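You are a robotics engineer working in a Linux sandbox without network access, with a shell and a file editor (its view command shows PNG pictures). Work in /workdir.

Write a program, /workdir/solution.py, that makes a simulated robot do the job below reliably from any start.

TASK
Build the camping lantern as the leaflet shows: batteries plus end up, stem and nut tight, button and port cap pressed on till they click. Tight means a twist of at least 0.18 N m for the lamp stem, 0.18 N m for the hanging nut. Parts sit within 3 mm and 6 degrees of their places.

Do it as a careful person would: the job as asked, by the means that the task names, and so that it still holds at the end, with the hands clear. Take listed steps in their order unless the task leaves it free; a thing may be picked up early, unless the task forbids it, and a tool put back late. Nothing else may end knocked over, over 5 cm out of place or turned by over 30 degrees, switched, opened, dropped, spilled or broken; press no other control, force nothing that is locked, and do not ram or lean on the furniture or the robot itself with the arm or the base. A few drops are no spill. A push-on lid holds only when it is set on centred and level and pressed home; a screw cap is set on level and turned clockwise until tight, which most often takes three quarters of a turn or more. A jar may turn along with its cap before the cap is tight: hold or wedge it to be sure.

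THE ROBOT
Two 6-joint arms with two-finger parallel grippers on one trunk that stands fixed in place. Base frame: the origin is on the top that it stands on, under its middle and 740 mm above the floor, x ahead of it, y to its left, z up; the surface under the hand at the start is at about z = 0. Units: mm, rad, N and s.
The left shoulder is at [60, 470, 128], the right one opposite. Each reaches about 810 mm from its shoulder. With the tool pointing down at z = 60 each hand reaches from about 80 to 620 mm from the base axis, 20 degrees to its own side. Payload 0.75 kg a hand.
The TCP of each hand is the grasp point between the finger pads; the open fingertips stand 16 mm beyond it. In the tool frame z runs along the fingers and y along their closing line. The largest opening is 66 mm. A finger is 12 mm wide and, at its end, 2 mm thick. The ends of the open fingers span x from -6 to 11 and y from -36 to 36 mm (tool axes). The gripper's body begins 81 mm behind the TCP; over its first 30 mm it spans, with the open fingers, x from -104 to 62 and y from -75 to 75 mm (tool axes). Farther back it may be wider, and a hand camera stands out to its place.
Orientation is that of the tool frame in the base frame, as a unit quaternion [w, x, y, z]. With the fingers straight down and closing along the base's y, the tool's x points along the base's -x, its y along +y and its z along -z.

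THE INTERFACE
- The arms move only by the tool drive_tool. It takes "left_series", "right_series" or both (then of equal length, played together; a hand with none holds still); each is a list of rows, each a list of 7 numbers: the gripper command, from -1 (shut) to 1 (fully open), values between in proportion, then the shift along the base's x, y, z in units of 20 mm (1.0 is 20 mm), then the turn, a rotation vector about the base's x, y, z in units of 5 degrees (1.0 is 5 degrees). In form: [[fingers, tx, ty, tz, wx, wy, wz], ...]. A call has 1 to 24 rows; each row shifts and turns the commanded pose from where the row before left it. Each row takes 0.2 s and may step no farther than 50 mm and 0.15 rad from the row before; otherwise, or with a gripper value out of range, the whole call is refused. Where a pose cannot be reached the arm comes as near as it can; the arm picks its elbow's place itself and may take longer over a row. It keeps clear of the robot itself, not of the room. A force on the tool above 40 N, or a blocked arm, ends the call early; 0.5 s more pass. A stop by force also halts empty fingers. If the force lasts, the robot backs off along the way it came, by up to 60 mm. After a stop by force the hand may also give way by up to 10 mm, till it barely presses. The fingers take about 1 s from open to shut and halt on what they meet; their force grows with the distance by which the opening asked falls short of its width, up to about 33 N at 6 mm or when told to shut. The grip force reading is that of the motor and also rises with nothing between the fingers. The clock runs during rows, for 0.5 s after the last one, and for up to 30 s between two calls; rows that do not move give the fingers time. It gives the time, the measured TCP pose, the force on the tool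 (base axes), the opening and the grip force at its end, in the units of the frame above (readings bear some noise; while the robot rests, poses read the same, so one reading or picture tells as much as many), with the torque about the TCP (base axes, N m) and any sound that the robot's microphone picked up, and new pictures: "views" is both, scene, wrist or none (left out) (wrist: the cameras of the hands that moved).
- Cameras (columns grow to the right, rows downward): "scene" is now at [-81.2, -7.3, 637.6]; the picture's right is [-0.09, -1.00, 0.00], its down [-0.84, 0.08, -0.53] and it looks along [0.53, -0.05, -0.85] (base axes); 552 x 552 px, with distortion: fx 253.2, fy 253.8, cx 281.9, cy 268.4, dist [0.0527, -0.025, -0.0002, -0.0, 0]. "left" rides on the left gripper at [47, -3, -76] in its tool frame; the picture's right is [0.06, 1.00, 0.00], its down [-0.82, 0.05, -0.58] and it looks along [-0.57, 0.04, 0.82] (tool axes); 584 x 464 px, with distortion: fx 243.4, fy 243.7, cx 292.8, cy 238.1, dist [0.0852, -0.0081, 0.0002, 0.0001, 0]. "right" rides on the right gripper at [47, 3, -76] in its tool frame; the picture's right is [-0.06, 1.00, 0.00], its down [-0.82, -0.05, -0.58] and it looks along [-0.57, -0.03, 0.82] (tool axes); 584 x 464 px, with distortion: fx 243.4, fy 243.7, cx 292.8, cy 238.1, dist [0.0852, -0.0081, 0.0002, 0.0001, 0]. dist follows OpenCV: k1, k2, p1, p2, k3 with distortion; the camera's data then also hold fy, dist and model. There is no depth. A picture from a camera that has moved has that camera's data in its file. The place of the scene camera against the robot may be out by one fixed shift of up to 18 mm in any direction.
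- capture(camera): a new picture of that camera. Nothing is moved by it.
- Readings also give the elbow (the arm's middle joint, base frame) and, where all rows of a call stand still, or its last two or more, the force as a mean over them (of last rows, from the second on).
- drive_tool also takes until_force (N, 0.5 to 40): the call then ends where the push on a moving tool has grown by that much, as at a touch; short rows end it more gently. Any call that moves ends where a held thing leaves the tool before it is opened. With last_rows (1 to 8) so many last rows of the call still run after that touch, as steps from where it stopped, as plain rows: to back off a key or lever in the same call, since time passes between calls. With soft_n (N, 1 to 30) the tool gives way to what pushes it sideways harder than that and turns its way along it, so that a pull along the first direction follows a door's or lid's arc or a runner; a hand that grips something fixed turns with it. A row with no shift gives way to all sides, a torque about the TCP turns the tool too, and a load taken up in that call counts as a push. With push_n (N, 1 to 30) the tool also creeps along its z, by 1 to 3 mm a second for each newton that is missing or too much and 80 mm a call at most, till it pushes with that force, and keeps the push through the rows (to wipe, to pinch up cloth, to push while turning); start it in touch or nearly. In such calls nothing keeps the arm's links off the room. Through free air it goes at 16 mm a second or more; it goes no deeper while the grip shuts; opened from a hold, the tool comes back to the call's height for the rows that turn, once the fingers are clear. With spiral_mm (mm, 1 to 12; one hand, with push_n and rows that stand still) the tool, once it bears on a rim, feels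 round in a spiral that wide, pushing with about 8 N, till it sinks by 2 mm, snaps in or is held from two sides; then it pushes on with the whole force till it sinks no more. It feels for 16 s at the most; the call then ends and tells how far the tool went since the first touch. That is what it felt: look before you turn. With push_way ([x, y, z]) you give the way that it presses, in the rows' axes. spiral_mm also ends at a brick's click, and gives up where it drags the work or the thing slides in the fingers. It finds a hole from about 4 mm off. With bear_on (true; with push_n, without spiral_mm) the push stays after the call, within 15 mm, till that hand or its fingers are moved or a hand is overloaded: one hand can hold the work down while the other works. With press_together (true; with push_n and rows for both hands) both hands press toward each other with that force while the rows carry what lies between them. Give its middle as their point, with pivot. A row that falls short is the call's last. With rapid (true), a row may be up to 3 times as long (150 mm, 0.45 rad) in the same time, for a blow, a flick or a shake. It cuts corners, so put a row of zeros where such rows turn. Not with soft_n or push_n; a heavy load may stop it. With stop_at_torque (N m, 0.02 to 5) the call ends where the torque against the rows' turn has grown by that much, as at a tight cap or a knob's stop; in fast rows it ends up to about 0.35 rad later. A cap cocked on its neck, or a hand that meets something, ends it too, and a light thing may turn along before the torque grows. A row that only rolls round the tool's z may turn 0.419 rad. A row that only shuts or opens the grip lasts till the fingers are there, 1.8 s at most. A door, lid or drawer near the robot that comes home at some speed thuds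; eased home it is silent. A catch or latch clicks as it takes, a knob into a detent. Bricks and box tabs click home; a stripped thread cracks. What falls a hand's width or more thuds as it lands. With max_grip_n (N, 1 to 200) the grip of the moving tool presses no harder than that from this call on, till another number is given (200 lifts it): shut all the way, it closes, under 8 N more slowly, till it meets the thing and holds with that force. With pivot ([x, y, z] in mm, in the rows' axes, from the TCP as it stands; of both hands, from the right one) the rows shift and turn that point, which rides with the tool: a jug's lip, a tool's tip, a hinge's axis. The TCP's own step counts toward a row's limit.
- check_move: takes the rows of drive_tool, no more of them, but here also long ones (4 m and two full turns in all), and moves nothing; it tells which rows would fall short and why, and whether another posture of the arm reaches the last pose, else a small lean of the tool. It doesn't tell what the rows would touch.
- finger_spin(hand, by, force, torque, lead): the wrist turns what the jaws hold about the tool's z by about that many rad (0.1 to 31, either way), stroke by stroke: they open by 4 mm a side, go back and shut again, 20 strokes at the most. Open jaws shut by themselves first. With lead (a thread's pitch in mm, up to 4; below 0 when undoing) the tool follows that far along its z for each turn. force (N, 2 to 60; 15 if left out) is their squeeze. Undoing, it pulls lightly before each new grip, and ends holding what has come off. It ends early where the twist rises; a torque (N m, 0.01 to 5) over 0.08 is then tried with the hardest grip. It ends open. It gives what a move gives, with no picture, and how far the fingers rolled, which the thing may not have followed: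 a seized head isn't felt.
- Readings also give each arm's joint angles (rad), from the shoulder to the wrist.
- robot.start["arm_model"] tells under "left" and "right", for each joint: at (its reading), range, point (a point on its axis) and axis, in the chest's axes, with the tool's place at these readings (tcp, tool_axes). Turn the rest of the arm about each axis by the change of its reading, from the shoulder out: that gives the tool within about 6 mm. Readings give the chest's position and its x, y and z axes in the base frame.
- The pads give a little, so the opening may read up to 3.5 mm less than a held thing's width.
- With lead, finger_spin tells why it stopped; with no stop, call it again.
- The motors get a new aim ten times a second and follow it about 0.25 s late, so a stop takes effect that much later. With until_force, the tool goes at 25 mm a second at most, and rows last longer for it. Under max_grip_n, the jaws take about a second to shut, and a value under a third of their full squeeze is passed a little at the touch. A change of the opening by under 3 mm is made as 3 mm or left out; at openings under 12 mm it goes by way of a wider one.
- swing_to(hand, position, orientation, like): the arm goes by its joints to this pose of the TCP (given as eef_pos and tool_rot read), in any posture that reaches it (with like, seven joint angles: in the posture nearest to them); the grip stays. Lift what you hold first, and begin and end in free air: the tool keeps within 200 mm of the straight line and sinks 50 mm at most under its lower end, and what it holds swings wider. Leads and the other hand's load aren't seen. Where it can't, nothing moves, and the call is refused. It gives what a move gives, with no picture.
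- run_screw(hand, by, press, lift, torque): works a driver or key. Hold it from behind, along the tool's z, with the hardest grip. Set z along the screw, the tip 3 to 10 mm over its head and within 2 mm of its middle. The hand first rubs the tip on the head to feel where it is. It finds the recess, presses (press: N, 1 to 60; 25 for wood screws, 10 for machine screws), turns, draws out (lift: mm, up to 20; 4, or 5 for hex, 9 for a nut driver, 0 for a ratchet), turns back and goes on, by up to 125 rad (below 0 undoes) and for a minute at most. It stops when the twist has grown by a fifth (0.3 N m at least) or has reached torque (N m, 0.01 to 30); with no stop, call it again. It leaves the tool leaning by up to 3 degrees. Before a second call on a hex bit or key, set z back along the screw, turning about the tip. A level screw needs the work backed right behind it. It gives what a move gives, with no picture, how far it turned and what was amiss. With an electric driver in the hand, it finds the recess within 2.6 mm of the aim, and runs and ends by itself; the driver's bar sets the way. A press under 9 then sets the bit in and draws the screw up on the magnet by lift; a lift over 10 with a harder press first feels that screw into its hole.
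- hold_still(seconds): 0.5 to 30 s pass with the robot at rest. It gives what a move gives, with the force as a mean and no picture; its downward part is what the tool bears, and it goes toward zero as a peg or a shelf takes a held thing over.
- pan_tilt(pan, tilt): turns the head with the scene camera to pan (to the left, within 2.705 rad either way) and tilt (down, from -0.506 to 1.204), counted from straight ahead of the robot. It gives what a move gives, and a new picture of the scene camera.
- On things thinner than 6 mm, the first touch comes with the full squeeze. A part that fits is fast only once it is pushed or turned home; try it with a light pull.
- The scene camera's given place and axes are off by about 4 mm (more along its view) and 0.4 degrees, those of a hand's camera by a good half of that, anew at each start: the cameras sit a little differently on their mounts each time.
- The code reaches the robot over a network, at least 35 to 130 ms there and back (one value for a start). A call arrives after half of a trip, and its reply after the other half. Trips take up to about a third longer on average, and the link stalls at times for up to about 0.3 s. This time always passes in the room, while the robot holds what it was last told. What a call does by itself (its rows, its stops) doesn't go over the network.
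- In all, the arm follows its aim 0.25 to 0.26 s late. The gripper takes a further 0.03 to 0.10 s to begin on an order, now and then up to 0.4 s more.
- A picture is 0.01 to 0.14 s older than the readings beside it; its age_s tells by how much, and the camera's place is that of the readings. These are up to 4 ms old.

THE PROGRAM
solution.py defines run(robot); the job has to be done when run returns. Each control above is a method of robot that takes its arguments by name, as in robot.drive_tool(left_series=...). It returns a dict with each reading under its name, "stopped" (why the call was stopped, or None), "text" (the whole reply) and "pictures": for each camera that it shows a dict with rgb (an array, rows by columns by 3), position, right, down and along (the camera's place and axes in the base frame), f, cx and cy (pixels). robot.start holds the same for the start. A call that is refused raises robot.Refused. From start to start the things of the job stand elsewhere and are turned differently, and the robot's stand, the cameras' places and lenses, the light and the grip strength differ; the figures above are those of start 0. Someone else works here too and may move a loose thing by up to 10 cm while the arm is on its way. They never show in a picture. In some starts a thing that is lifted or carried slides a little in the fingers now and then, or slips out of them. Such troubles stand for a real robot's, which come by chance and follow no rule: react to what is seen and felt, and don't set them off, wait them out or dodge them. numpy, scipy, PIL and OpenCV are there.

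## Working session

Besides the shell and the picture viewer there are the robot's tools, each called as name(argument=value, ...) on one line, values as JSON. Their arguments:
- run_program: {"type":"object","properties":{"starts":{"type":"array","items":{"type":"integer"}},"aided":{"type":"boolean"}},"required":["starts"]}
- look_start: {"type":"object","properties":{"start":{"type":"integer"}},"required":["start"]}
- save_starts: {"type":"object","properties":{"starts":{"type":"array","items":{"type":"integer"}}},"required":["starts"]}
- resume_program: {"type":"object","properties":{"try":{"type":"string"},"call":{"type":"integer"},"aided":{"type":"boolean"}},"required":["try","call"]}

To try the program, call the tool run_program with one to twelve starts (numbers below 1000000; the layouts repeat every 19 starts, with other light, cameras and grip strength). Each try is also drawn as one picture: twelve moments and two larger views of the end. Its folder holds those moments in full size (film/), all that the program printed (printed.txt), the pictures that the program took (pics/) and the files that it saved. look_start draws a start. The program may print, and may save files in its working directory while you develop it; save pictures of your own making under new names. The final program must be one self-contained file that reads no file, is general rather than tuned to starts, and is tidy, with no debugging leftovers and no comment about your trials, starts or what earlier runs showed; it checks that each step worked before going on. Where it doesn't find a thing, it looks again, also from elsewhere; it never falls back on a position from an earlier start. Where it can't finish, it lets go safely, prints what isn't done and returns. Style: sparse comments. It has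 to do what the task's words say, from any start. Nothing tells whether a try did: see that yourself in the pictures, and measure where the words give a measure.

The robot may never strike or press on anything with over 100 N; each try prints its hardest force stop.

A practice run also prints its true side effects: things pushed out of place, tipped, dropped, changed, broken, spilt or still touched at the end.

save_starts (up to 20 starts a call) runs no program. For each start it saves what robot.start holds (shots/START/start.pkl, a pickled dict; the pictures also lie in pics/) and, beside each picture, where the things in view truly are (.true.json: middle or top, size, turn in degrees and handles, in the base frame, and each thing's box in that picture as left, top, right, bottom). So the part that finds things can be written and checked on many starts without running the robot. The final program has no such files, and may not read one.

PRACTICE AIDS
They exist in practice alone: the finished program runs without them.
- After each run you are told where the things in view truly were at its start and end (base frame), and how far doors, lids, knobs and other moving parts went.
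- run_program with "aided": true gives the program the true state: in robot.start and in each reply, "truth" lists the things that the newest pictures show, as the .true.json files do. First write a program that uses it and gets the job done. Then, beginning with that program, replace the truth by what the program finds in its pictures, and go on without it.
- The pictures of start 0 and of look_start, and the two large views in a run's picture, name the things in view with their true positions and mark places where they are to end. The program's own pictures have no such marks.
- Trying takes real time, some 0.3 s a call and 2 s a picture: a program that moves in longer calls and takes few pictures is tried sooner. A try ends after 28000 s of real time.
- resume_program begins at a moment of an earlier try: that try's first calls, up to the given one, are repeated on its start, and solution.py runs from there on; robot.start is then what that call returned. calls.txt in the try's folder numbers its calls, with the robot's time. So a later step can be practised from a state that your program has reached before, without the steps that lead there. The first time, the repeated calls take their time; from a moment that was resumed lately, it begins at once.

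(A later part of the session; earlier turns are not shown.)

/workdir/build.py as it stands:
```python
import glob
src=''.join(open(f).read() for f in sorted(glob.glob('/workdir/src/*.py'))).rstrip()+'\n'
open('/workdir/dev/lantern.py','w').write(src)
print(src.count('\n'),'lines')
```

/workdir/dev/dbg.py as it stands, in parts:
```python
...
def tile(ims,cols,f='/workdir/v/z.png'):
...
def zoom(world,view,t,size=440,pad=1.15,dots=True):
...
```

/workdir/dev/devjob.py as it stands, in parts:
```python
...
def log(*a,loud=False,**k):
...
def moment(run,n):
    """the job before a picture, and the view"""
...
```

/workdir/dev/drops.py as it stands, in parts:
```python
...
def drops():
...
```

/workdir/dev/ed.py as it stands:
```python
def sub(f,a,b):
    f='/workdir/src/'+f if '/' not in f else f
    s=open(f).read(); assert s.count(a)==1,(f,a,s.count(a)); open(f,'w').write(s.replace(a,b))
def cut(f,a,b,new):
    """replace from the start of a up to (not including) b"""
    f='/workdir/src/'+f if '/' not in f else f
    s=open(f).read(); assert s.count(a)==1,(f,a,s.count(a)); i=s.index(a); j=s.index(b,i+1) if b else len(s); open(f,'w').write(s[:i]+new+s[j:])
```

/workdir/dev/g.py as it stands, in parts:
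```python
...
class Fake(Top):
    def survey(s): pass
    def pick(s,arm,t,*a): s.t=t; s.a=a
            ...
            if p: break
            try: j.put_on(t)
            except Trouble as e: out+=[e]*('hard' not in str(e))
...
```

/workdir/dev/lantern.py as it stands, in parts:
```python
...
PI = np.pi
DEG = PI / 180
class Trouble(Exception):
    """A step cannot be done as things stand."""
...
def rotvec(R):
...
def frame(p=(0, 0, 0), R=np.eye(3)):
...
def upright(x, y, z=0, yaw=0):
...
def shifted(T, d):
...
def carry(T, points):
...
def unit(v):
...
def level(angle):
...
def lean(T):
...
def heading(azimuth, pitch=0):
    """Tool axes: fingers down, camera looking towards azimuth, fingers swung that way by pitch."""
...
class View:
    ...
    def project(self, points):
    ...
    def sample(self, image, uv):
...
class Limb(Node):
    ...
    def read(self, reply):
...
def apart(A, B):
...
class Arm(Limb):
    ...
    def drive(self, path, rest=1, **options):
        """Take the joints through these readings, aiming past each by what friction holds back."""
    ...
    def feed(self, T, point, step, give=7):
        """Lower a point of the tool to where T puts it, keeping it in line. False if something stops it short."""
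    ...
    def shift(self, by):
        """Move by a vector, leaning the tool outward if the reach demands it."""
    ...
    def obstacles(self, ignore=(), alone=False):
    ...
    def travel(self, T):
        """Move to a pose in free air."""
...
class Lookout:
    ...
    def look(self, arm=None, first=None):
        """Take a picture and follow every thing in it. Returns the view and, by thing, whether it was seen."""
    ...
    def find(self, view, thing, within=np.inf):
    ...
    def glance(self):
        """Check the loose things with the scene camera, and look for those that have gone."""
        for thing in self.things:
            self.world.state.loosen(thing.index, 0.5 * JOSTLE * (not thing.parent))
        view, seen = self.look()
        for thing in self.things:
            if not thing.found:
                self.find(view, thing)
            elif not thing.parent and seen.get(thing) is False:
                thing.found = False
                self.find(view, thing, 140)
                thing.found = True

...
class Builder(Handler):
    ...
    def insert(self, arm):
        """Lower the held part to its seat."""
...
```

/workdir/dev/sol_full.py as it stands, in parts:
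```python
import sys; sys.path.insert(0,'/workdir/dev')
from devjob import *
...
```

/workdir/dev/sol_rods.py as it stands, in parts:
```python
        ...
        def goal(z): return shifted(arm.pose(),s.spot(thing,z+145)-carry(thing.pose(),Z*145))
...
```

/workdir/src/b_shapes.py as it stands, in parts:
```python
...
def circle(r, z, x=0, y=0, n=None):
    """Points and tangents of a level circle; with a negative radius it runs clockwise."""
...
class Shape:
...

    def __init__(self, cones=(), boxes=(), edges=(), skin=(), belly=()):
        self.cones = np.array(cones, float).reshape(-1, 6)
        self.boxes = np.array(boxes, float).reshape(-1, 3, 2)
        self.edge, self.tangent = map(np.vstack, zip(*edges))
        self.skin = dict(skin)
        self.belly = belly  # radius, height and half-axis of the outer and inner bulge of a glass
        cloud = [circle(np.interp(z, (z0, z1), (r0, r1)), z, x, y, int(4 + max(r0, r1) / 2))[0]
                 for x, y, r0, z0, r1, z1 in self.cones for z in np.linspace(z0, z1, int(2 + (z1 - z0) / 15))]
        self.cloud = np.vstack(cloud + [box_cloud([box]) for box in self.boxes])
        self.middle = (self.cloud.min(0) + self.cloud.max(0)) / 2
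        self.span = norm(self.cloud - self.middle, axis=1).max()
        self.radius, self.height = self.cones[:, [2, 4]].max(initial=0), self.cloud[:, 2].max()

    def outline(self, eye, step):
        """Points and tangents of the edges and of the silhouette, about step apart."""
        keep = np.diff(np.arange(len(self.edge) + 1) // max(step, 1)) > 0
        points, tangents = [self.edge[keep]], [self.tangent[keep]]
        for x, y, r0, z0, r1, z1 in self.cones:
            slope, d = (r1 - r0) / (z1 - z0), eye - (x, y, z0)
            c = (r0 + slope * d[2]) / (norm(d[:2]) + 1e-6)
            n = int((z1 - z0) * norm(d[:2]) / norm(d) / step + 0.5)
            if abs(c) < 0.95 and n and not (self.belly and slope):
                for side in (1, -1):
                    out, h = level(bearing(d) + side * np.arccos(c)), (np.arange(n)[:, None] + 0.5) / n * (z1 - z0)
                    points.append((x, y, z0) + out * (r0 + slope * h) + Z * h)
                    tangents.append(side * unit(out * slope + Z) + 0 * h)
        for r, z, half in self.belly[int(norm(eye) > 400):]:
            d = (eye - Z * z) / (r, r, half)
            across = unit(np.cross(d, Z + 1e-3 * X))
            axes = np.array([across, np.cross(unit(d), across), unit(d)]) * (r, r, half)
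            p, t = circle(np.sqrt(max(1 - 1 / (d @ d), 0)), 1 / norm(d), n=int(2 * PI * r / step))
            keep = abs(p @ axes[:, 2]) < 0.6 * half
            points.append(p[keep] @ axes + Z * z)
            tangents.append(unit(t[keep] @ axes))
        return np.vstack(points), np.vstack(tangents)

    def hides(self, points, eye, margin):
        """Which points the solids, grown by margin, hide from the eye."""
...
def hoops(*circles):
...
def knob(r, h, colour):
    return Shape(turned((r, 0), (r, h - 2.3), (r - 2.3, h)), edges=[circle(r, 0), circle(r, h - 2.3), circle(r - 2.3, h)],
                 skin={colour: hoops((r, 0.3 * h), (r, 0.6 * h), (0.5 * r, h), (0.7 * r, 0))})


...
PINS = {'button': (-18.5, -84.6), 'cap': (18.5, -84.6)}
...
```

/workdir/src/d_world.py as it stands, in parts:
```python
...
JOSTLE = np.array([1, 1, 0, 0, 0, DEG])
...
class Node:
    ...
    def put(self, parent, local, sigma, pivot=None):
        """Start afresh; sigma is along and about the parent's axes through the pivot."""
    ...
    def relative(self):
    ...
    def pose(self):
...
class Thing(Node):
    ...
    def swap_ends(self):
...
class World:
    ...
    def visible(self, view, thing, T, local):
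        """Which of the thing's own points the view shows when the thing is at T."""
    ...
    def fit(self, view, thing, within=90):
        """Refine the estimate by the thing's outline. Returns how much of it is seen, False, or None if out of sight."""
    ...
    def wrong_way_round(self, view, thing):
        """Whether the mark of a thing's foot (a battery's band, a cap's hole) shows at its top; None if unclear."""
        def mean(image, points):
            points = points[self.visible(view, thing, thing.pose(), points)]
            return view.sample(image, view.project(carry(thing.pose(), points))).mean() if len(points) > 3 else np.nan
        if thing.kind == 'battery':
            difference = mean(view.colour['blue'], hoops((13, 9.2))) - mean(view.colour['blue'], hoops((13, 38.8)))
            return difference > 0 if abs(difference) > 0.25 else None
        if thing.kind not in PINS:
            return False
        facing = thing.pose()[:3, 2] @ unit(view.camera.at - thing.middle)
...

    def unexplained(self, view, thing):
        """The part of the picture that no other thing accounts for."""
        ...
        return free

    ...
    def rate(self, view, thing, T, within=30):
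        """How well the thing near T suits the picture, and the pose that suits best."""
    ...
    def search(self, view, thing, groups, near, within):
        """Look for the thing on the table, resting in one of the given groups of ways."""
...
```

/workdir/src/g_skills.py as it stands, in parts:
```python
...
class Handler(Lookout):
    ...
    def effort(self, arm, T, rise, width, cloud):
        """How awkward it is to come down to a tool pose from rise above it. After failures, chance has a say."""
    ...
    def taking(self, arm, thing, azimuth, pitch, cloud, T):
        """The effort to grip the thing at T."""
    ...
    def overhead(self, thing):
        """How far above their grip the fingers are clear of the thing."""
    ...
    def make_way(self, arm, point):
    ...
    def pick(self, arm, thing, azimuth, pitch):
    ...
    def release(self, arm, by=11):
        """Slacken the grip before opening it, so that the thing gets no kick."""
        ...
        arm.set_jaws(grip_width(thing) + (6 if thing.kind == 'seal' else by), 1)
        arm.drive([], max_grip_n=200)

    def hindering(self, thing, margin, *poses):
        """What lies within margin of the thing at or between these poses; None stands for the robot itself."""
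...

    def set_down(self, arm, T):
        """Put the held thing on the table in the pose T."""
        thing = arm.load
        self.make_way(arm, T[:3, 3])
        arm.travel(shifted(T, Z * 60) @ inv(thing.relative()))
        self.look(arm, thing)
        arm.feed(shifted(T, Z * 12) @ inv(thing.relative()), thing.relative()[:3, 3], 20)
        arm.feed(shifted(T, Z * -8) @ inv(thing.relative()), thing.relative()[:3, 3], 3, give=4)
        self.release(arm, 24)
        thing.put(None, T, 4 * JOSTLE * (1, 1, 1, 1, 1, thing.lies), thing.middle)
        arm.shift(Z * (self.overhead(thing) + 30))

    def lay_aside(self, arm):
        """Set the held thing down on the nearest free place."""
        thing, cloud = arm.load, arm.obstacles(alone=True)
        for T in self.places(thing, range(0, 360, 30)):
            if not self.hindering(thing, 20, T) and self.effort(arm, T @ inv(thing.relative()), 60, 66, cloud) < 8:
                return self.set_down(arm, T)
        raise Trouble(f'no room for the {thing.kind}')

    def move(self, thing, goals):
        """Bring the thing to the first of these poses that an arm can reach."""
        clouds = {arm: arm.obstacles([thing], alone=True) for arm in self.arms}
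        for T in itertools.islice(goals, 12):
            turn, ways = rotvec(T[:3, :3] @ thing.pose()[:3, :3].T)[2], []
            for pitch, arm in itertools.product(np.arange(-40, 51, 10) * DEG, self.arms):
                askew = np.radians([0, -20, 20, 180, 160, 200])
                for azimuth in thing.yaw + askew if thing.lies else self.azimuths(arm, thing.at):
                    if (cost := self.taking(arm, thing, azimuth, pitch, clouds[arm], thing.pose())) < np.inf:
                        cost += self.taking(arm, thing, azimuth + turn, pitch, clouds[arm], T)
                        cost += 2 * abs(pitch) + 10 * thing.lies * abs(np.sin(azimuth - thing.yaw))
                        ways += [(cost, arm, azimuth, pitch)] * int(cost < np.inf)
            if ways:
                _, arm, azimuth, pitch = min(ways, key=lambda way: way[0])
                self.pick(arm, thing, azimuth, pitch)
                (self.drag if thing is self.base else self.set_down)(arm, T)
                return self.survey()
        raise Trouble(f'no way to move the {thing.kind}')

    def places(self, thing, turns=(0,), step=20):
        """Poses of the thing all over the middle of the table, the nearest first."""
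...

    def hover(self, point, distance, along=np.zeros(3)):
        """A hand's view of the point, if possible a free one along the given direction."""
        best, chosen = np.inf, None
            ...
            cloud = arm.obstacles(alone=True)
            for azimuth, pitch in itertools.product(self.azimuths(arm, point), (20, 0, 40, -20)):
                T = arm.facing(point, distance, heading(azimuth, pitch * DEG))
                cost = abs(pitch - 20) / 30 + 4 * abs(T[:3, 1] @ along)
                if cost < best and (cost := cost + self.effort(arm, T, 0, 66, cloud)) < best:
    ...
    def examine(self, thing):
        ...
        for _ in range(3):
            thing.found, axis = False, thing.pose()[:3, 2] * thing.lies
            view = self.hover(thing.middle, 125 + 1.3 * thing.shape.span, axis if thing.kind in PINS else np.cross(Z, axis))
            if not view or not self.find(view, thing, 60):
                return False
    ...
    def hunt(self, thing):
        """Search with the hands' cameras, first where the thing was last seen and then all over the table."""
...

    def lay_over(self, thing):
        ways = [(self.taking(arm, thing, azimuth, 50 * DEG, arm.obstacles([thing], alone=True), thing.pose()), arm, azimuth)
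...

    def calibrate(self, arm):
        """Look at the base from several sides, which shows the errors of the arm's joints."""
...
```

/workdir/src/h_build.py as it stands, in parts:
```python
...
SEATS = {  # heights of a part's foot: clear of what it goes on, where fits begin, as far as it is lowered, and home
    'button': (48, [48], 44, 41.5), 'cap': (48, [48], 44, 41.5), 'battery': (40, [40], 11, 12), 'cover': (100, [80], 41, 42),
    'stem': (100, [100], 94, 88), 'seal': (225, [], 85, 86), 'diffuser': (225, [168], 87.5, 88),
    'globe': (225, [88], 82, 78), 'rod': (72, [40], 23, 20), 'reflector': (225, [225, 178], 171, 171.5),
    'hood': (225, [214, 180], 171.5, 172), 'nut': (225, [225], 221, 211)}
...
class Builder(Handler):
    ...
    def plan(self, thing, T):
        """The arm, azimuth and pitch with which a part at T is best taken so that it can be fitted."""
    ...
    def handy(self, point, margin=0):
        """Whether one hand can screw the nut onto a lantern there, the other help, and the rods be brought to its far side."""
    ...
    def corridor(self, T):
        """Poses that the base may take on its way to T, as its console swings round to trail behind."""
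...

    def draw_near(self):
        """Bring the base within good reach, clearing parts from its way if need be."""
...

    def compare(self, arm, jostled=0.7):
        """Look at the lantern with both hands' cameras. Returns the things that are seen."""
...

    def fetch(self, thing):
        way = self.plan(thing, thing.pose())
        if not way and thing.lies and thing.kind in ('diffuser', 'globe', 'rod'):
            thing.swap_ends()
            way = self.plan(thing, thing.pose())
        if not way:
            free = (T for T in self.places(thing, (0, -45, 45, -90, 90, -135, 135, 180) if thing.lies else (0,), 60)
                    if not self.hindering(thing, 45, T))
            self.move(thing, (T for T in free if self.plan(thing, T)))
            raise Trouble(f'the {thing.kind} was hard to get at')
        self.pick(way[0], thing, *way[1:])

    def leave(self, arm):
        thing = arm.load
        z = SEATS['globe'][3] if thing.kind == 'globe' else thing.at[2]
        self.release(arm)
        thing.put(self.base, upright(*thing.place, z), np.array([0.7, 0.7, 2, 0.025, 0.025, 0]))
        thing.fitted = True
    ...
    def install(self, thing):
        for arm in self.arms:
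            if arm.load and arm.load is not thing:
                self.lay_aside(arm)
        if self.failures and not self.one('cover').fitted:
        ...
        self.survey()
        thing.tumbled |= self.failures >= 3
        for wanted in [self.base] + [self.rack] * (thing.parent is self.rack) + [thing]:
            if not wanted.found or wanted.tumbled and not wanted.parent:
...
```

View /workdir/v/z.png

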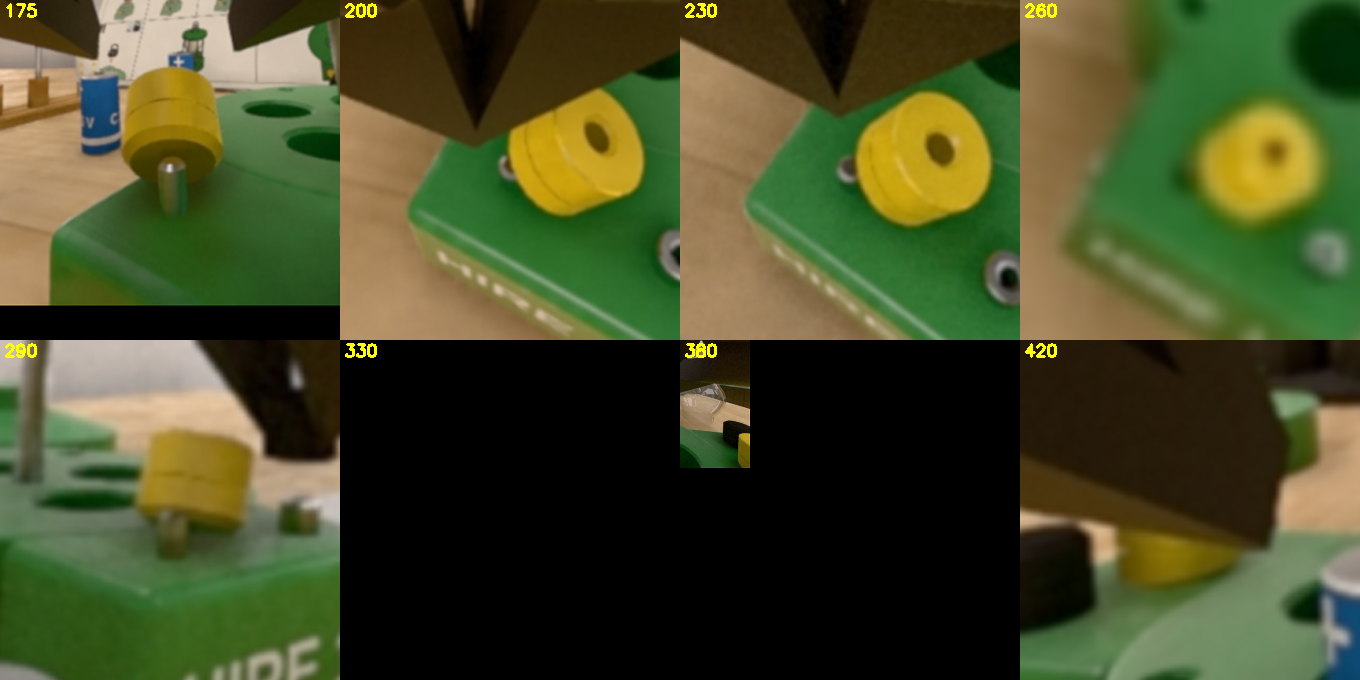

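```bash
cd /workdir/dev; cat > /tmp/k.py <<'E'
import sys,os,re; sys.path.insert(0,'/workdir/dev')
from drops import *
ims=[]
def tile1(j,v,t,tag):
    im=zoom(j.world,v,t,190,1.4,False); uv=v.project(carry(t.pose(),t.shape.cloud)); c=(uv.max(0)+uv.min(0))/2; z=95/((uv.max(0)-uv.min(0)).max()/2*1.4+3)*(-1 if v.camera.parent else 1)
    a,b=(tuple(((u-c)*z+95).astype(int)) for u in v.project(carry(t.pose(),[0*Z,Z*t.shape.height]))); cv2.arrowedLine(im,a,b,(0,0,255),1); cv2.putText(im,tag,(3,12),0,.4,(255,0,0),1); ims.append(im)
def both(j,v,t):
    o=[]
    for _ in range(2):
        t.swap_ends(); t.found=True; j.world.fit(v,t,3); o.append((t.support,j.world.rate(v,t,t.pose(),0)[0]))
    return (np.array(o[1])-o[0]).round(2)
cases=[]
for run,kind,far,n0,n1,ns in drops():
    if kind in PINS:
        j,arm=moment(run,n1); v,seen=j.look(arm); t=j.one(kind); t.tumbled=True
        if j.find(v,t): cases+=[(run,n,kind,t.middle) for n in ns]
cases+=[('039_start104',n,'button',(442,-149,10)) for n in (82,85,90,92,96,98,100,102,106,108,112,117)]+[('039_start107',n,'button',(354,254,12)) for n in (73,86)]
cases+=[('039_start105',n,'cap',None) for n in (135,137)]
for s in (21,25,26,29,30,33,34,106):
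    L=open(f'/workdir/runs/039_start{s}/log.txt').read(); n=int(re.search(r'(\d+) pick . cap',L)[1]); cases.append((f'039_start{s}',n+3,'cap',None))
for run,n,kind,p in cases:
    j,arm=moment(run,n); t=j.one(kind)
    if p is not None: t.put(None,upright(*p),np.zeros(6))
    t.found=False; t.tumbled=True; v,seen=j.look(arm)
    ok=j.find(v,t,50)
    if ok: d=both(j,v,t); tile1(j,v,t,'%s %d %s'%(run[-3:],n,d))
    print(run[-3:],n,kind,ok and (round(norm(t.middle-v.camera.at)),round(lean(t.pose())/DEG),round(t.yaw/DEG),d,j.world.wrong_way_round(v,t)))
tile(ims,8)
E
python /tmp/k.py
```

```text
100 45 button (221, 0, 4, array([-0.4 , -0.07]), False)
100 47 button (235, 0, 7, array([-0.4 , -0.06]), False)
100 76 cap (220, 0, 0, array([-0.36, -0.07]), False)
100 78 cap (223, 0, 0, array([-0.36, -0.08]), False)
101 46 button (236, 0, 3, array([-0.1 , -0.02]), True)
101 48 button (249, 0, 0, array([-0.17, -0.03]), True)
101 70 cap (228, 0, 0, array([-0.3 , -0.06]), True)
101 72 cap (224, 0, 0, array([-0.26, -0.02]), True)
102 40 button (228, 0, -2, array([-0.31, -0.04]), False)
102 42 button (225, 0, 6, array([-0.3 , -0.04]), False)
102 63 cap (268, 90, 170, array([0.17, 0.05]), None)
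102 65 cap False
103 51 button (221, 90, -84, array([0.06, 0.03]), None)
103 53 button (217, 90, 95, array([0.02, 0.01]), None)
104 82 button (150, 90, 24, array([0.1 , 0.04]), True)
104 85 button (148, 90, 25, array([0.16, 0.05]), None)
104 90 button (148, 90, 25, array([0.1 , 0.04]), True)
104 92 button (141, 90, 25, array([0.11, 0.08]), None)
104 96 button (135, 90, 26, array([0.14, 0.08]), True)
104 98 button (146, 90, 25, array([0.1 , 0.08]), None)
104 100 button (141, 90, 22, array([0.09, 0.02]), True)
104 102 button (151, 90, 25, array([0.07, 0.08]), None)
104 106 button (144, 90, 25, array([0.13, 0.05]), True)
104 108 button (309, 90, 22, array([0.17, 0.03]), True)
104 112 button (146, 90, 25, array([0.04, 0.09]), None)
104 117 button (139, 90, 26, array([0.16, 0.04]), True)
107 73 button (146, 90, -67, array([0.22, 0.07]), False)
107 86 button (148, 90, -67, array([0.2 , 0.07]), False)
105 135 cap (173, 90, 116, array([0.2 , 0.05]), True)
105 137 cap (109, 0, 0, array([-0.03, -0.03]), True)
t21 141 cap (169, 0, 2, array([-0.36, -0.08]), False)
t25 104 cap (121, 0, -1, array([-0.27, -0.06]), False)
t26 138 cap (159, 0, 0, array([-0.27, -0.05]), False)
t29 102 cap (159, 0, -7, array([-0.37, -0.1 ]), False)
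t30 106 cap (156, 0, 0, array([-0.26, -0.06]), False)
t33 113 cap (161, 0, 0, array([-0.07, -0.03]), False)
t34 174 cap (124, 0, 0, array([-0.25, -0.06]), False)
106 93 cap (164, 90, 59, array([0.14, 0.05]), None)
```

View /workdir/v/z.png

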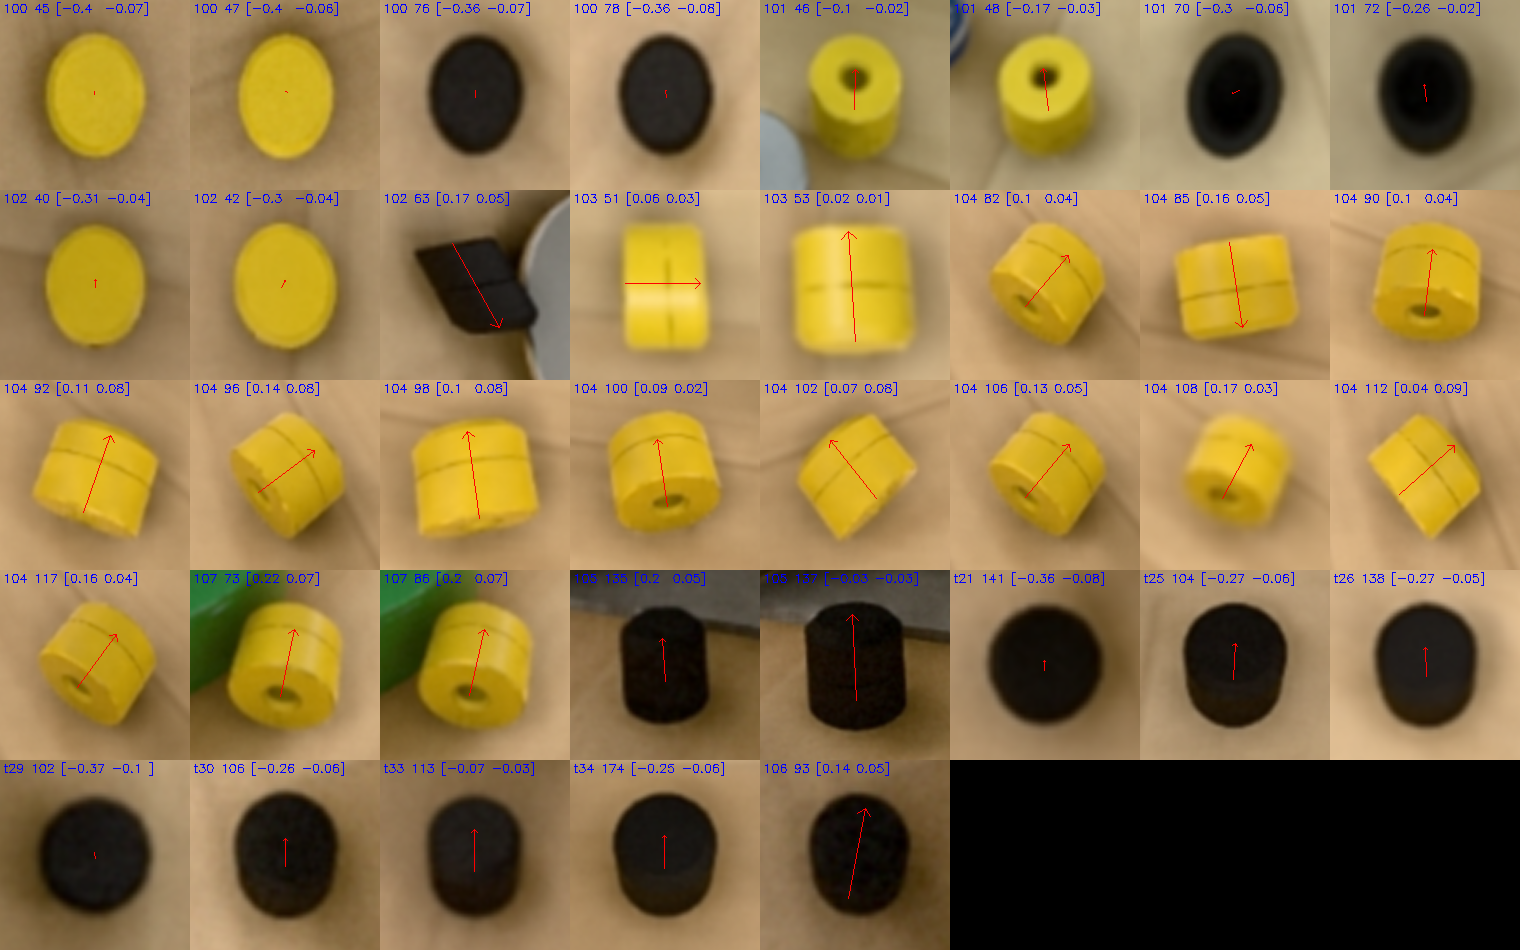

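```bash
cd /workdir/dev; cat > /tmp/e.py <<'E'
import sys; sys.path.insert(0,'/workdir/dev')
from ed import *
sub('b_shapes.py',"skin=(), belly=()):","skin=(), belly=(), plain=False):")
sub('b_shapes.py',"        cloud = [circle(np.interp","        self.plain = plain  # nothing shows within the silhouette\n        cloud = [circle(np.interp")
sub('b_shapes.py',"        return np.vstack(points), np.vstack(tangents)\n","""        points, tangents = np.vstack(points), np.vstack(tangents)
        keep = ~self.hides(points + 40 * unit(points - eye), eye, -0.15) if self.plain else slice(None)
        return points[keep], tangents[keep]
""")
sub('b_shapes.py',"(0.5 * r, h), (0.7 * r, 0))})","(0.5 * r, h), (0.7 * r, 0))}, plain=True)")
cut('d_world.py','''        """Whether the mark of a thing's foot''','    def unexplained','''        """Whether a thing's foot (a battery's band, a cap's hole or sharp rim) shows at its top; None if unclear."""
        def mean(image, points):
            points = points[self.visible(view, thing, thing.pose(), points)]
            return view.sample(image, view.project(carry(thing.pose(), points))).mean() if len(points) > 3 else np.nan

        def swapped():
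            thing.swap_ends()
            return (self.fit(view, thing, 3) or 0) + self.rate(view, thing, thing.pose(), 0)[0]
        if thing.kind == 'battery':
            difference = mean(view.colour['blue'], hoops((13, 9.2))) - mean(view.colour['blue'], hoops((13, 38.8)))
            return difference > 0 if abs(difference) > 0.25 else None
        if thing.kind in PINS and thing.lies:
            difference = swapped() - swapped()
            return difference > 0 if abs(difference) > 0.08 else None
        return thing.kind in PINS and mean(view.rgb, hoops((1.5, thing.shape.height))) < 0.75 * mean(view.rgb, hoops((6.6, thing.shape.height)))

''')
E
python /tmp/e.py; cd ..; python build.py; cd dev; python /tmp/k.py
```

```text
1880 lines
100 45 button (221, 0, 9, array([0., 0.]), False)
100 47 button (235, 0, 10, array([-0.,  0.]), False)
100 76 cap (221, 0, 0, array([0., 0.]), False)
100 78 cap (223, 0, -4, array([0.  , 0.01]), False)
101 46 button (236, 0, 1, array([-0.  ,  0.01]), True)
101 48 button (249, 0, 1, array([0.  , 0.01]), True)
101 70 cap (228, 0, 0, array([-0.  ,  0.01]), True)
101 72 cap (224, 0, 3, array([-0.  ,  0.01]), True)
102 40 button (228, 0, 5, array([0.12, 0.01]), False)
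102 42 button (225, 0, -4, array([0.15, 0.01]), False)
102 63 cap (268, 90, 170, array([0.22, 0.05]), False)
102 65 cap False
103 51 button (221, 90, -84, array([0.09, 0.  ]), False)
103 53 button (217, 90, 95, array([0.14, 0.04]), False)
104 82 button (150, 90, 24, array([0.17, 0.02]), False)
104 85 button (148, 90, 25, array([0.38, 0.08]), False)
104 90 button (151, 0, 1, array([0.04, 0.02]), False)
104 92 button (141, 90, 25, array([0.08, 0.08]), False)
104 96 button (135, 90, 25, array([0.21, 0.04]), False)
104 98 button (146, 90, 25, array([0.06, 0.07]), False)
104 100 button (144, 0, 0, array([0.03, 0.01]), False)
104 102 button (151, 90, 25, array([0.07, 0.07]), False)
104 106 button (144, 90, 24, array([0.11, 0.03]), False)
104 108 button (309, 90, -71, array([ 0.06, -0.01]), None)
104 112 button (146, 90, 25, array([0.08, 0.08]), False)
104 117 button (140, 90, 25, array([0.21, 0.03]), False)
107 73 button (146, 90, -66, array([0.06, 0.02]), None)
107 86 button (148, 90, -67, array([0.03, 0.01]), None)
105 135 cap (175, 0, 0, array([ 0., -0.]), True)
105 137 cap (109, 0, 0, array([0.12, 0.02]), True)
t21 141 cap (169, 0, 5, array([-0.  ,  0.01]), False)
t25 104 cap (121, 0, 0, array([0.  , 0.02]), False)
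t26 138 cap (159, 0, 0, array([0.  , 0.01]), False)
t29 102 cap (159, 0, 3, array([-0.,  0.]), False)
t30 106 cap (156, 0, 4, array([0., 0.]), False)
t33 113 cap (161, 0, 3, array([0.23, 0.01]), False)
t34 174 cap (124, 0, 0, array([0.  , 0.01]), False)
106 93 cap (165, 0, 3, array([0.  , 0.01]), False)
```

View /workdir/v/z.png

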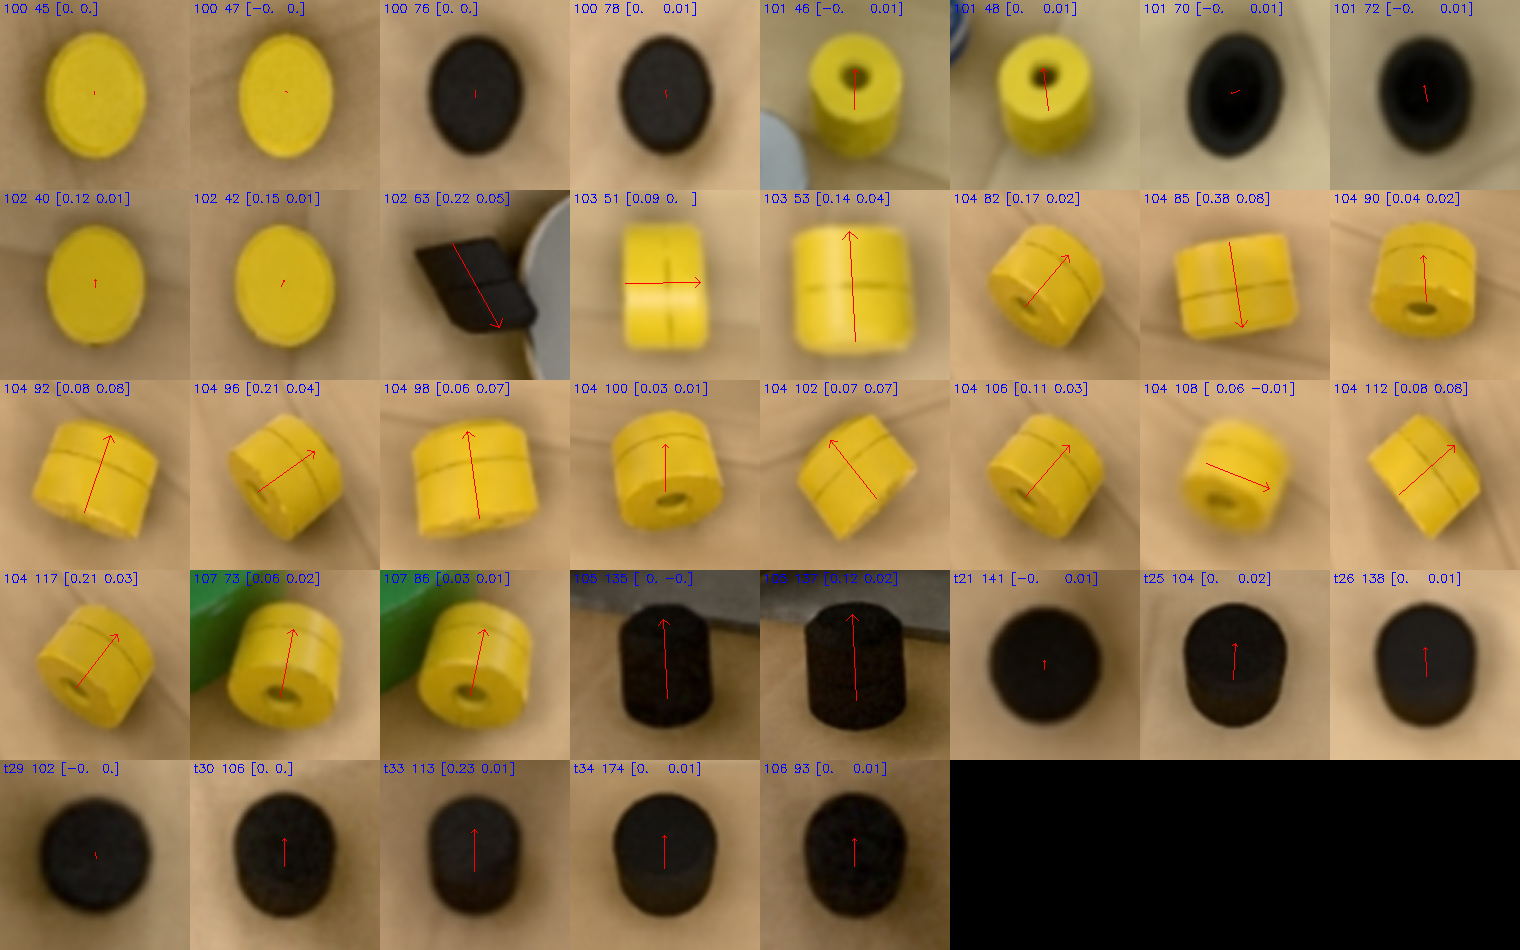

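```bash
cd /workdir/dev; cat > /tmp/e.py <<'E'
import sys; sys.path.insert(0,'/workdir/dev')
from ed import *
cut('d_world.py','''        def mean(image, points):''','    def unexplained','''        def shade(image, r, z):
            points = hoops((r, z))
            points = carry(thing.pose(), points[self.visible(view, thing, thing.pose(), points)])
            return np.median(view.sample(image, view.project(points))) if len(points) > 3 else np.nan

        def swapped():
            thing.swap_ends()
            return (self.fit(view, thing, 3) or 0) + self.rate(view, thing, thing.pose(), 0)[0]
        if thing.kind == 'battery':
            difference = shade(view.colour['blue'], 13, 9.2) - shade(view.colour['blue'], 13, 38.8)
            return difference > 0 if abs(difference) > 0.25 else None
        if thing.kind in PINS and thing.lies:
            difference = swapped() - swapped()
            return difference > 0 if abs(difference) > 0.08 else None
        top = thing.shape.height
        return thing.kind in PINS and shade(view.rgb, 1.5, top) + 1 < 0.75 * shade(view.rgb, 6.6, top)

''')
cut('g_skills.py',"    def set_down(self","    def places(",'''    def set_down(self, arm, T):
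        """Put the held thing down in the pose T."""
        thing = arm.load
        self.make_way(arm, T[:3, 3])
        arm.travel(shifted(T, Z * 60) @ inv(thing.relative()))
        self.look(arm, thing)
        arm.feed(shifted(T, Z * (35 if thing.kind == 'rod' else 12)) @ inv(thing.relative()), thing.relative()[:3, 3], 20)
        arm.feed(shifted(T, Z * -8) @ inv(thing.relative()), thing.relative()[:3, 3], 3, give=4)
        self.release(arm, 16)
        thing.put(None, T, 4 * JOSTLE * (1, 1, 1, 1, 1, thing.lies), thing.middle)
        arm.shift(Z * (self.overhead(thing) + 30))

    def lay_aside(self, arm):
        """Put the held thing back into the rack, or down on the nearest free place."""
        thing, cloud = arm.load, arm.obstacles(alone=True)
        if thing.source[0] is self.rack:
            self.set_down(arm, self.rack.pose() @ thing.source[1])
            return thing.put(*thing.source, JOSTLE)
        for T in self.places(thing, range(0, 360, 30)):
            if not self.hindering(thing, 20, T) and self.effort(arm, T @ inv(thing.relative()), 60, 66, cloud) < 8:
                return self.set_down(arm, T)
        raise Trouble(f'no room for the {thing.kind}')

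    def grips(self, arm, thing, cloud):
        """The cost, azimuth and pitch of each way in which an arm can take a thing up."""
        square = thing.yaw + thing.endwise * PI / 2
        azimuths = square + np.radians([0, -20, 20, 180, 160, 200]) if thing.lies else self.azimuths(arm, thing.at)
        for azimuth, pitch in itertools.product(azimuths, np.arange(-40, 61, 10) * DEG):
            if (cost := self.taking(arm, thing, azimuth, pitch, cloud, thing.pose())) < np.inf:
                yield cost + 2 * abs(pitch) + 10 * thing.lies * abs(np.sin(azimuth - square)), azimuth, pitch

    def move(self, thing, goals):
        """Bring the thing to the first of these poses that an arm can reach. False if there is no way."""
        clouds = {arm: arm.obstacles([thing], alone=True) for arm in self.arms}
        for thing.endwise in (False, thing.lies and thing.kind in ('battery', *PINS)):
            if grips := [(arm, *way) for arm in self.arms for way in self.grips(arm, thing, clouds[arm])]:
                break
        for T in itertools.islice(goals, 40 * bool(grips)):
            turn = rotvec(T[:3, :3] @ thing.pose()[:3, :3].T)[2]
            pull = unit(T[:3, 3] - thing.at) * (thing is self.base)  # best borne by a pad, not by friction
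            costs = [cost + self.taking(arm, thing, azimuth + turn, pitch, clouds[arm], T) + abs(level(azimuth) @ pull)
                     for arm, cost, azimuth, pitch in grips]
            if min(costs) < np.inf:
                arm, _, azimuth, pitch = grips[np.argmin(costs)]
                self.pick(arm, thing, azimuth, pitch)
                (self.drag if thing is self.base else self.set_down)(arm, T)
                self.survey()
                return True
        thing.endwise = False
        return False

    def clear_away(self, thing, distance, *poses):
        """Move a loose part to a free place at a distance from these poses."""
        if thing.tumbled:
            self.hunt(thing)
        distant = (T for T in self.places(thing) if min(apart(T, P)[0] for P in poses) > distance + thing.shape.radius)
        return self.move(thing, (T for T in distant if not self.hindering(thing, 35, T)))

''')
sub('g_skills.py',"        arm.drive([], max_grip_n=200)\n","        arm.drive([], max_grip_n=200)\n        thing.endwise = False\n")
sub('g_skills.py','''    def hover(self, point, distance, along=np.zeros(3)):
        """A hand's view of the point, if possible a free one along the given direction."""''','''    def hover(self, point, distance, axis=np.zeros(3)):
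        """A hand's view of the point, if possible a free one from above and square to the given axis."""''')
sub('g_skills.py',"(20, 0, 40, -20)):","(10, 0, 25, 40, -20)):")
sub('g_skills.py',"cost = abs(pitch - 20) / 30 + 4 * abs(T[:3, 1] @ along)","cost = abs(pitch - 10) / 30 + 4 * abs(level(azimuth) @ axis)")
sub('g_skills.py',"""            thing.found, axis = False, thing.pose()[:3, 2] * thing.lies
            view = self.hover(thing.middle, 125 + 1.3 * thing.shape.span, axis if thing.kind in PINS else np.cross(Z, axis))
""","""            thing.found = False
            view = self.hover(thing.middle, 125 + 1.3 * thing.shape.span, thing.pose()[:3, 2] * thing.lies)
""")
cut('g_skills.py',"    def lay_over(self","    def calibrate",'''    def lay_over(self, thing, pitch=55 * DEG):
        ways = [(self.taking(arm, thing, azimuth, pitch, arm.obstacles([thing], alone=True), thing.pose()), arm, azimuth)
                for arm in self.arms for azimuth in self.azimuths(arm, thing.at)]
        cost, arm, azimuth = min(ways, key=lambda way: way[0])
        if cost == np.inf:
            return self.move(thing, (T for T in self.places(thing, step=60) if not self.hindering(thing, 70, T)))
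        thing.tumbled = False
        self.pick(arm, thing, azimuth, pitch)
        thing.tumbled = True
        thing.rest = frame(Z * thing.shape.radius, heading(azimuth, pitch - PI / 2) @ thing.relative()[:3, :3])
        self.lay_aside(arm)

''')
cut('h_build.py',"    def draw_near(self","    def compare(",'''    def loose(self, thing):
        return bool(thing) and thing.kind in SEATS and not thing.parent

    def draw_near(self):
        """Bring the base within good reach, clearing parts from its way if need be."""
        for _ in range(7):
            if self.handy(self.base.at):
                return
            goals = [(self.hindering(self.base, 12, *self.corridor(T)), T) for T in self.places(self.base) if self.handy(T[:3, 3], 12)]
            in_way, T = min(goals, key=lambda goal: sum(1 if self.loose(thing) else 99 for thing in goal[0]))
            if not in_way:
                self.move(self.base, [T for in_way, T in goals if not in_way])
            elif not any(self.clear_away(thing, 160, T, self.base.pose()) for thing in filter(self.loose, in_way)):
                return

''')
cut('h_build.py',"    def fetch(self","    def leave(",'''    def fetch(self, thing):
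        thing.endwise = False
        way = self.plan(thing, thing.pose())
        if not way and thing.lies and thing.kind in ('diffuser', 'globe', 'rod'):
            thing.swap_ends()
            way = self.plan(thing, thing.pose())
        if way:
            return self.pick(way[0], thing, *way[1:])
        turns = (0, -45, 45, -90, 90, -135, 135, 180) if thing.lies else (0,)
        better = (T for T in self.places(thing, turns, 60) if not self.hindering(thing, 45, T) and self.plan(thing, T))
        if not (self.loose(thing) and self.move(thing, better)):
            neighbours = [t for margin in (15, 40, 70) for t in self.hindering(thing, margin, thing.pose()) if self.loose(t)]
            if neighbours:
                self.clear_away(neighbours[0], 120, thing.pose())
        raise Trouble(f'the {thing.kind} is hard to get at')

''')
sub('h_build.py',"            if arm.load and arm.load is not thing:\n","            if arm.load and (arm.load is not thing or thing.endwise or thing.tumbled):\n")
sub('h_build.py',"        thing.tumbled |= self.failures >= 3\n","        thing.tumbled |= self.failures >= 3 and self.loose(thing)\n")
E
python /tmp/e.py; cd ..; python build.py; cd dev; sed -i 's/    def survey(s): pass/    def survey(s): pass\n    def hunt(s,t): pass/; s/j.put_on(t)/j.fetch(t)/' g.py; (python g.py 0 1 2 3 4 5 6 7 8 > /tmp/g1 2>&1 & python g.py 9 10 11 13 14 15 16 17 18 > /tmp/g2 2>&1; wait; cat /tmp/g1 /tmp/g2)
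```

```text
1905 lines
0 basR0>[190 -20] (1s) but:r-20 cap:r0 bat:l0 bat:r10 bat:l0 bat:l-10 cov:l10 ste:l20 sea:r50 dif:l20 glo:r20 rod:l20 rod:l10 rod:l10 rod:l20 ref:r0 hoo:r10 nut:r-30 13
1 (0s) but:l20 cap:r0 bat:l-10 bat:r0 bat:l0 bat:l0 cov:l0 ste:l20 sea:r50 dif:l20 glo:r30 rod:l10 rod:l10 rod:l0 rod:l20 ref:r10 hoo:r20 nut:r-30 12
2 batL0>[150 160] basR0>[190 -20] (3s) but:l0 capR-30>[ 130 -300] cap:r-10 bat:l0 bat:l0 bat:l0 bat:l-10 cov:l0 ste:l0 sea:r50 dif:l30 glo:r20 rod:l20 rod:l10 rod:l10 rod:l20 ref:r-20 hoo:r10 nutR0>[ 250 -240] nut:r-30 17
3 batR0>[ 130 -180] batL0>[290 180] basR10>[210  20] (4s) but:r0 cap:r0 bat:r0 bat:r10 bat:l0 bat:l-10 cov:l0 ste:l0 sea:r50 dif:l20 glo:r30 rod:l10 rod:l0 rod:l10 rod:l0 ref:r-20 hoo:r20 nut:r-30 14
4 basR10>[210  20] (1s) but:r0 cap:r0 bat:l0 bat:l0 bat:r0 bat:l-10 cov:l0 ste:l0 sea:r50 dif:l20 glo:r30 rod:l10 rod:l0 rod:l10 rod:l0 ref:r10 hoo:r20 nut:r-30 13
5 butR0>[ 230 -140] basL20>[250  40] (2s) but:r0 cap:r0 bat:l0 bat:l0 bat:r10 bat:l30 cov:l0 ste:l10 sea:r50 dif:l20 glo:r40 rod:l10 rod:l0 rod:l10 rod:l0 ref:r20 hoo:r30 nut:r0 12
6 basR0>[190 -20] (1s) but:l0 cap:r0 bat:l0 bat:l0 bat:l0 bat:l-10 cov:l0 ste:l0 sea:r50 dif:l30 glo:r20 rod:l10 rod:l20 rod:l20 rod:l10 ref:r-20 hoo:r10 nutR-20>[ 190 -180] nut:r-30 14
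7 batL0>[270 140] seaR0>[ 150 -220] basR0>[190 -20] (3s) but:r0 cap:r0 bat:l0 bat:l0 bat:l0 bat:l0 cov:l0 ste:l0 sea:r50 dif:l20 glo:r20 rod:l10 rod:l20 rod:l20 rod:l10 ref:r-20 hoo:r10 nut:r-20 14
8 basR0>[190 -20] (1s) but:r0 cap:NONE bat:l0 bat:l20 bat:l-10 bat:l0 cov:l0 ste:l0 sea:r50 dif:l20 glo:r30 rod:l10 rod:l10 rod:l20 rod:l20 ref:r0 hoo:r10 nutR0>[ 130 -240] nut:r0 15
9 batL0>[150 260] basR20>[250  40] (3s) but:r0 cap:r0 bat:l0 bat:l0 bat:l0 bat:l-20 cov:l0 ste:l0 sea:r50 dif:l20 glo:l30 rod:l10 rod:l0 rod:l10 rod:l10 ref:r20 hoo:r30 nutL20>[430   0] nut:l-30 16
10 butL0>[130 180] basR10>[250  40] (3s) but:l0 cap:r30 bat:l-20 bat:l0 bat:r10 bat:l-10 cov:l0 ste:l0 sea:r50 dif:l20 glo:r40 rod:l10 rod:l0 rod:l10 rod:l0 ref:r40 hoo:r30 nutR0>[ 250 -300] nut:r0 15
11 basL0>[250  40] (1s) but:l10 cap:r0 bat:l0 bat:l0 bat:l0 bat:l-10 cov:l0 ste:l-10 sea:r50 dif:l20 glo:r40 rod:l10 rod:l0 rod:l0 rod:l0 ref:r20 hoo:r30 nut:r-30 14
13 batL0>[130 180] basR20>[250  40] (2s) but:r20 cap:r20 bat:l0 bat:l0 bat:l0 bat:l10 cov:l0 ste:l0 sea:r50 dif:l30 glo:r40 rod:l0 rod:l10 rod:l0 rod:l10 ref:r40 hoo:r30 nut:r-30 12
14 batL0>[190 220] basR10>[210  20] (3s) but:r0 cap:r0 bat:r0 bat:r0 bat:l0 bat:l-10 cov:l0 ste:l0 sea:l50 dif:l20 glo:r30 rod:l10 rod:l10 rod:l10 rod:l10 ref:r10 hoo:r20 nut:r-30 14
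15 difL0>[150 200] batR10>[ 130 -100] basL0>[250  40] (3s) but:r20 cap:r20 bat:l0 bat:r0 bat:l0 bat:l20 cov:l0 ste:l0 sea:r50 dif:l20 glo:l40 rod:l0 rod:l10 rod:l0 rod:l-20 ref:r40 hoo:r30 nut:r0 15
16 basL0>[250  40] (1s) but:l10 cap:r0 bat:l-10 bat:l-20 bat:l0 bat:l-20 cov:l0 ste:l0 sea:r50 dif:l-20 glo:r40 rod:l10 rod:l0 rod:l10 rod:l10 ref:r20 hoo:r30 nut:r-10 12
17 difR0>[ 170 -200] nutR0>[ 190 -260] basR0>[190 -20] (3s) but:r0 cap:r-10 bat:l0 bat:l0 bat:l20 bat:l0 cov:l0 ste:l0 seaR-20>[ 310 -240] sea:r50 dif:r10 glo:r20 rod:l20 rod:l10 rod:l10 rod:l20 ref:r0 hoo:r20 nut:r-30 15
18 basR20>[250  40] (1s) but:r30 cap:r20 bat:r0 bat:l0 bat:l0 bat:l20 cov:l0 ste:l-10 sea:r50 dif:l20 glo:r40 rod:l10 rod:l0 rod:l0 rod:l10 ref:r20 hoo:r30 nutR50>[ 430 -120] nut:r-30 11
```

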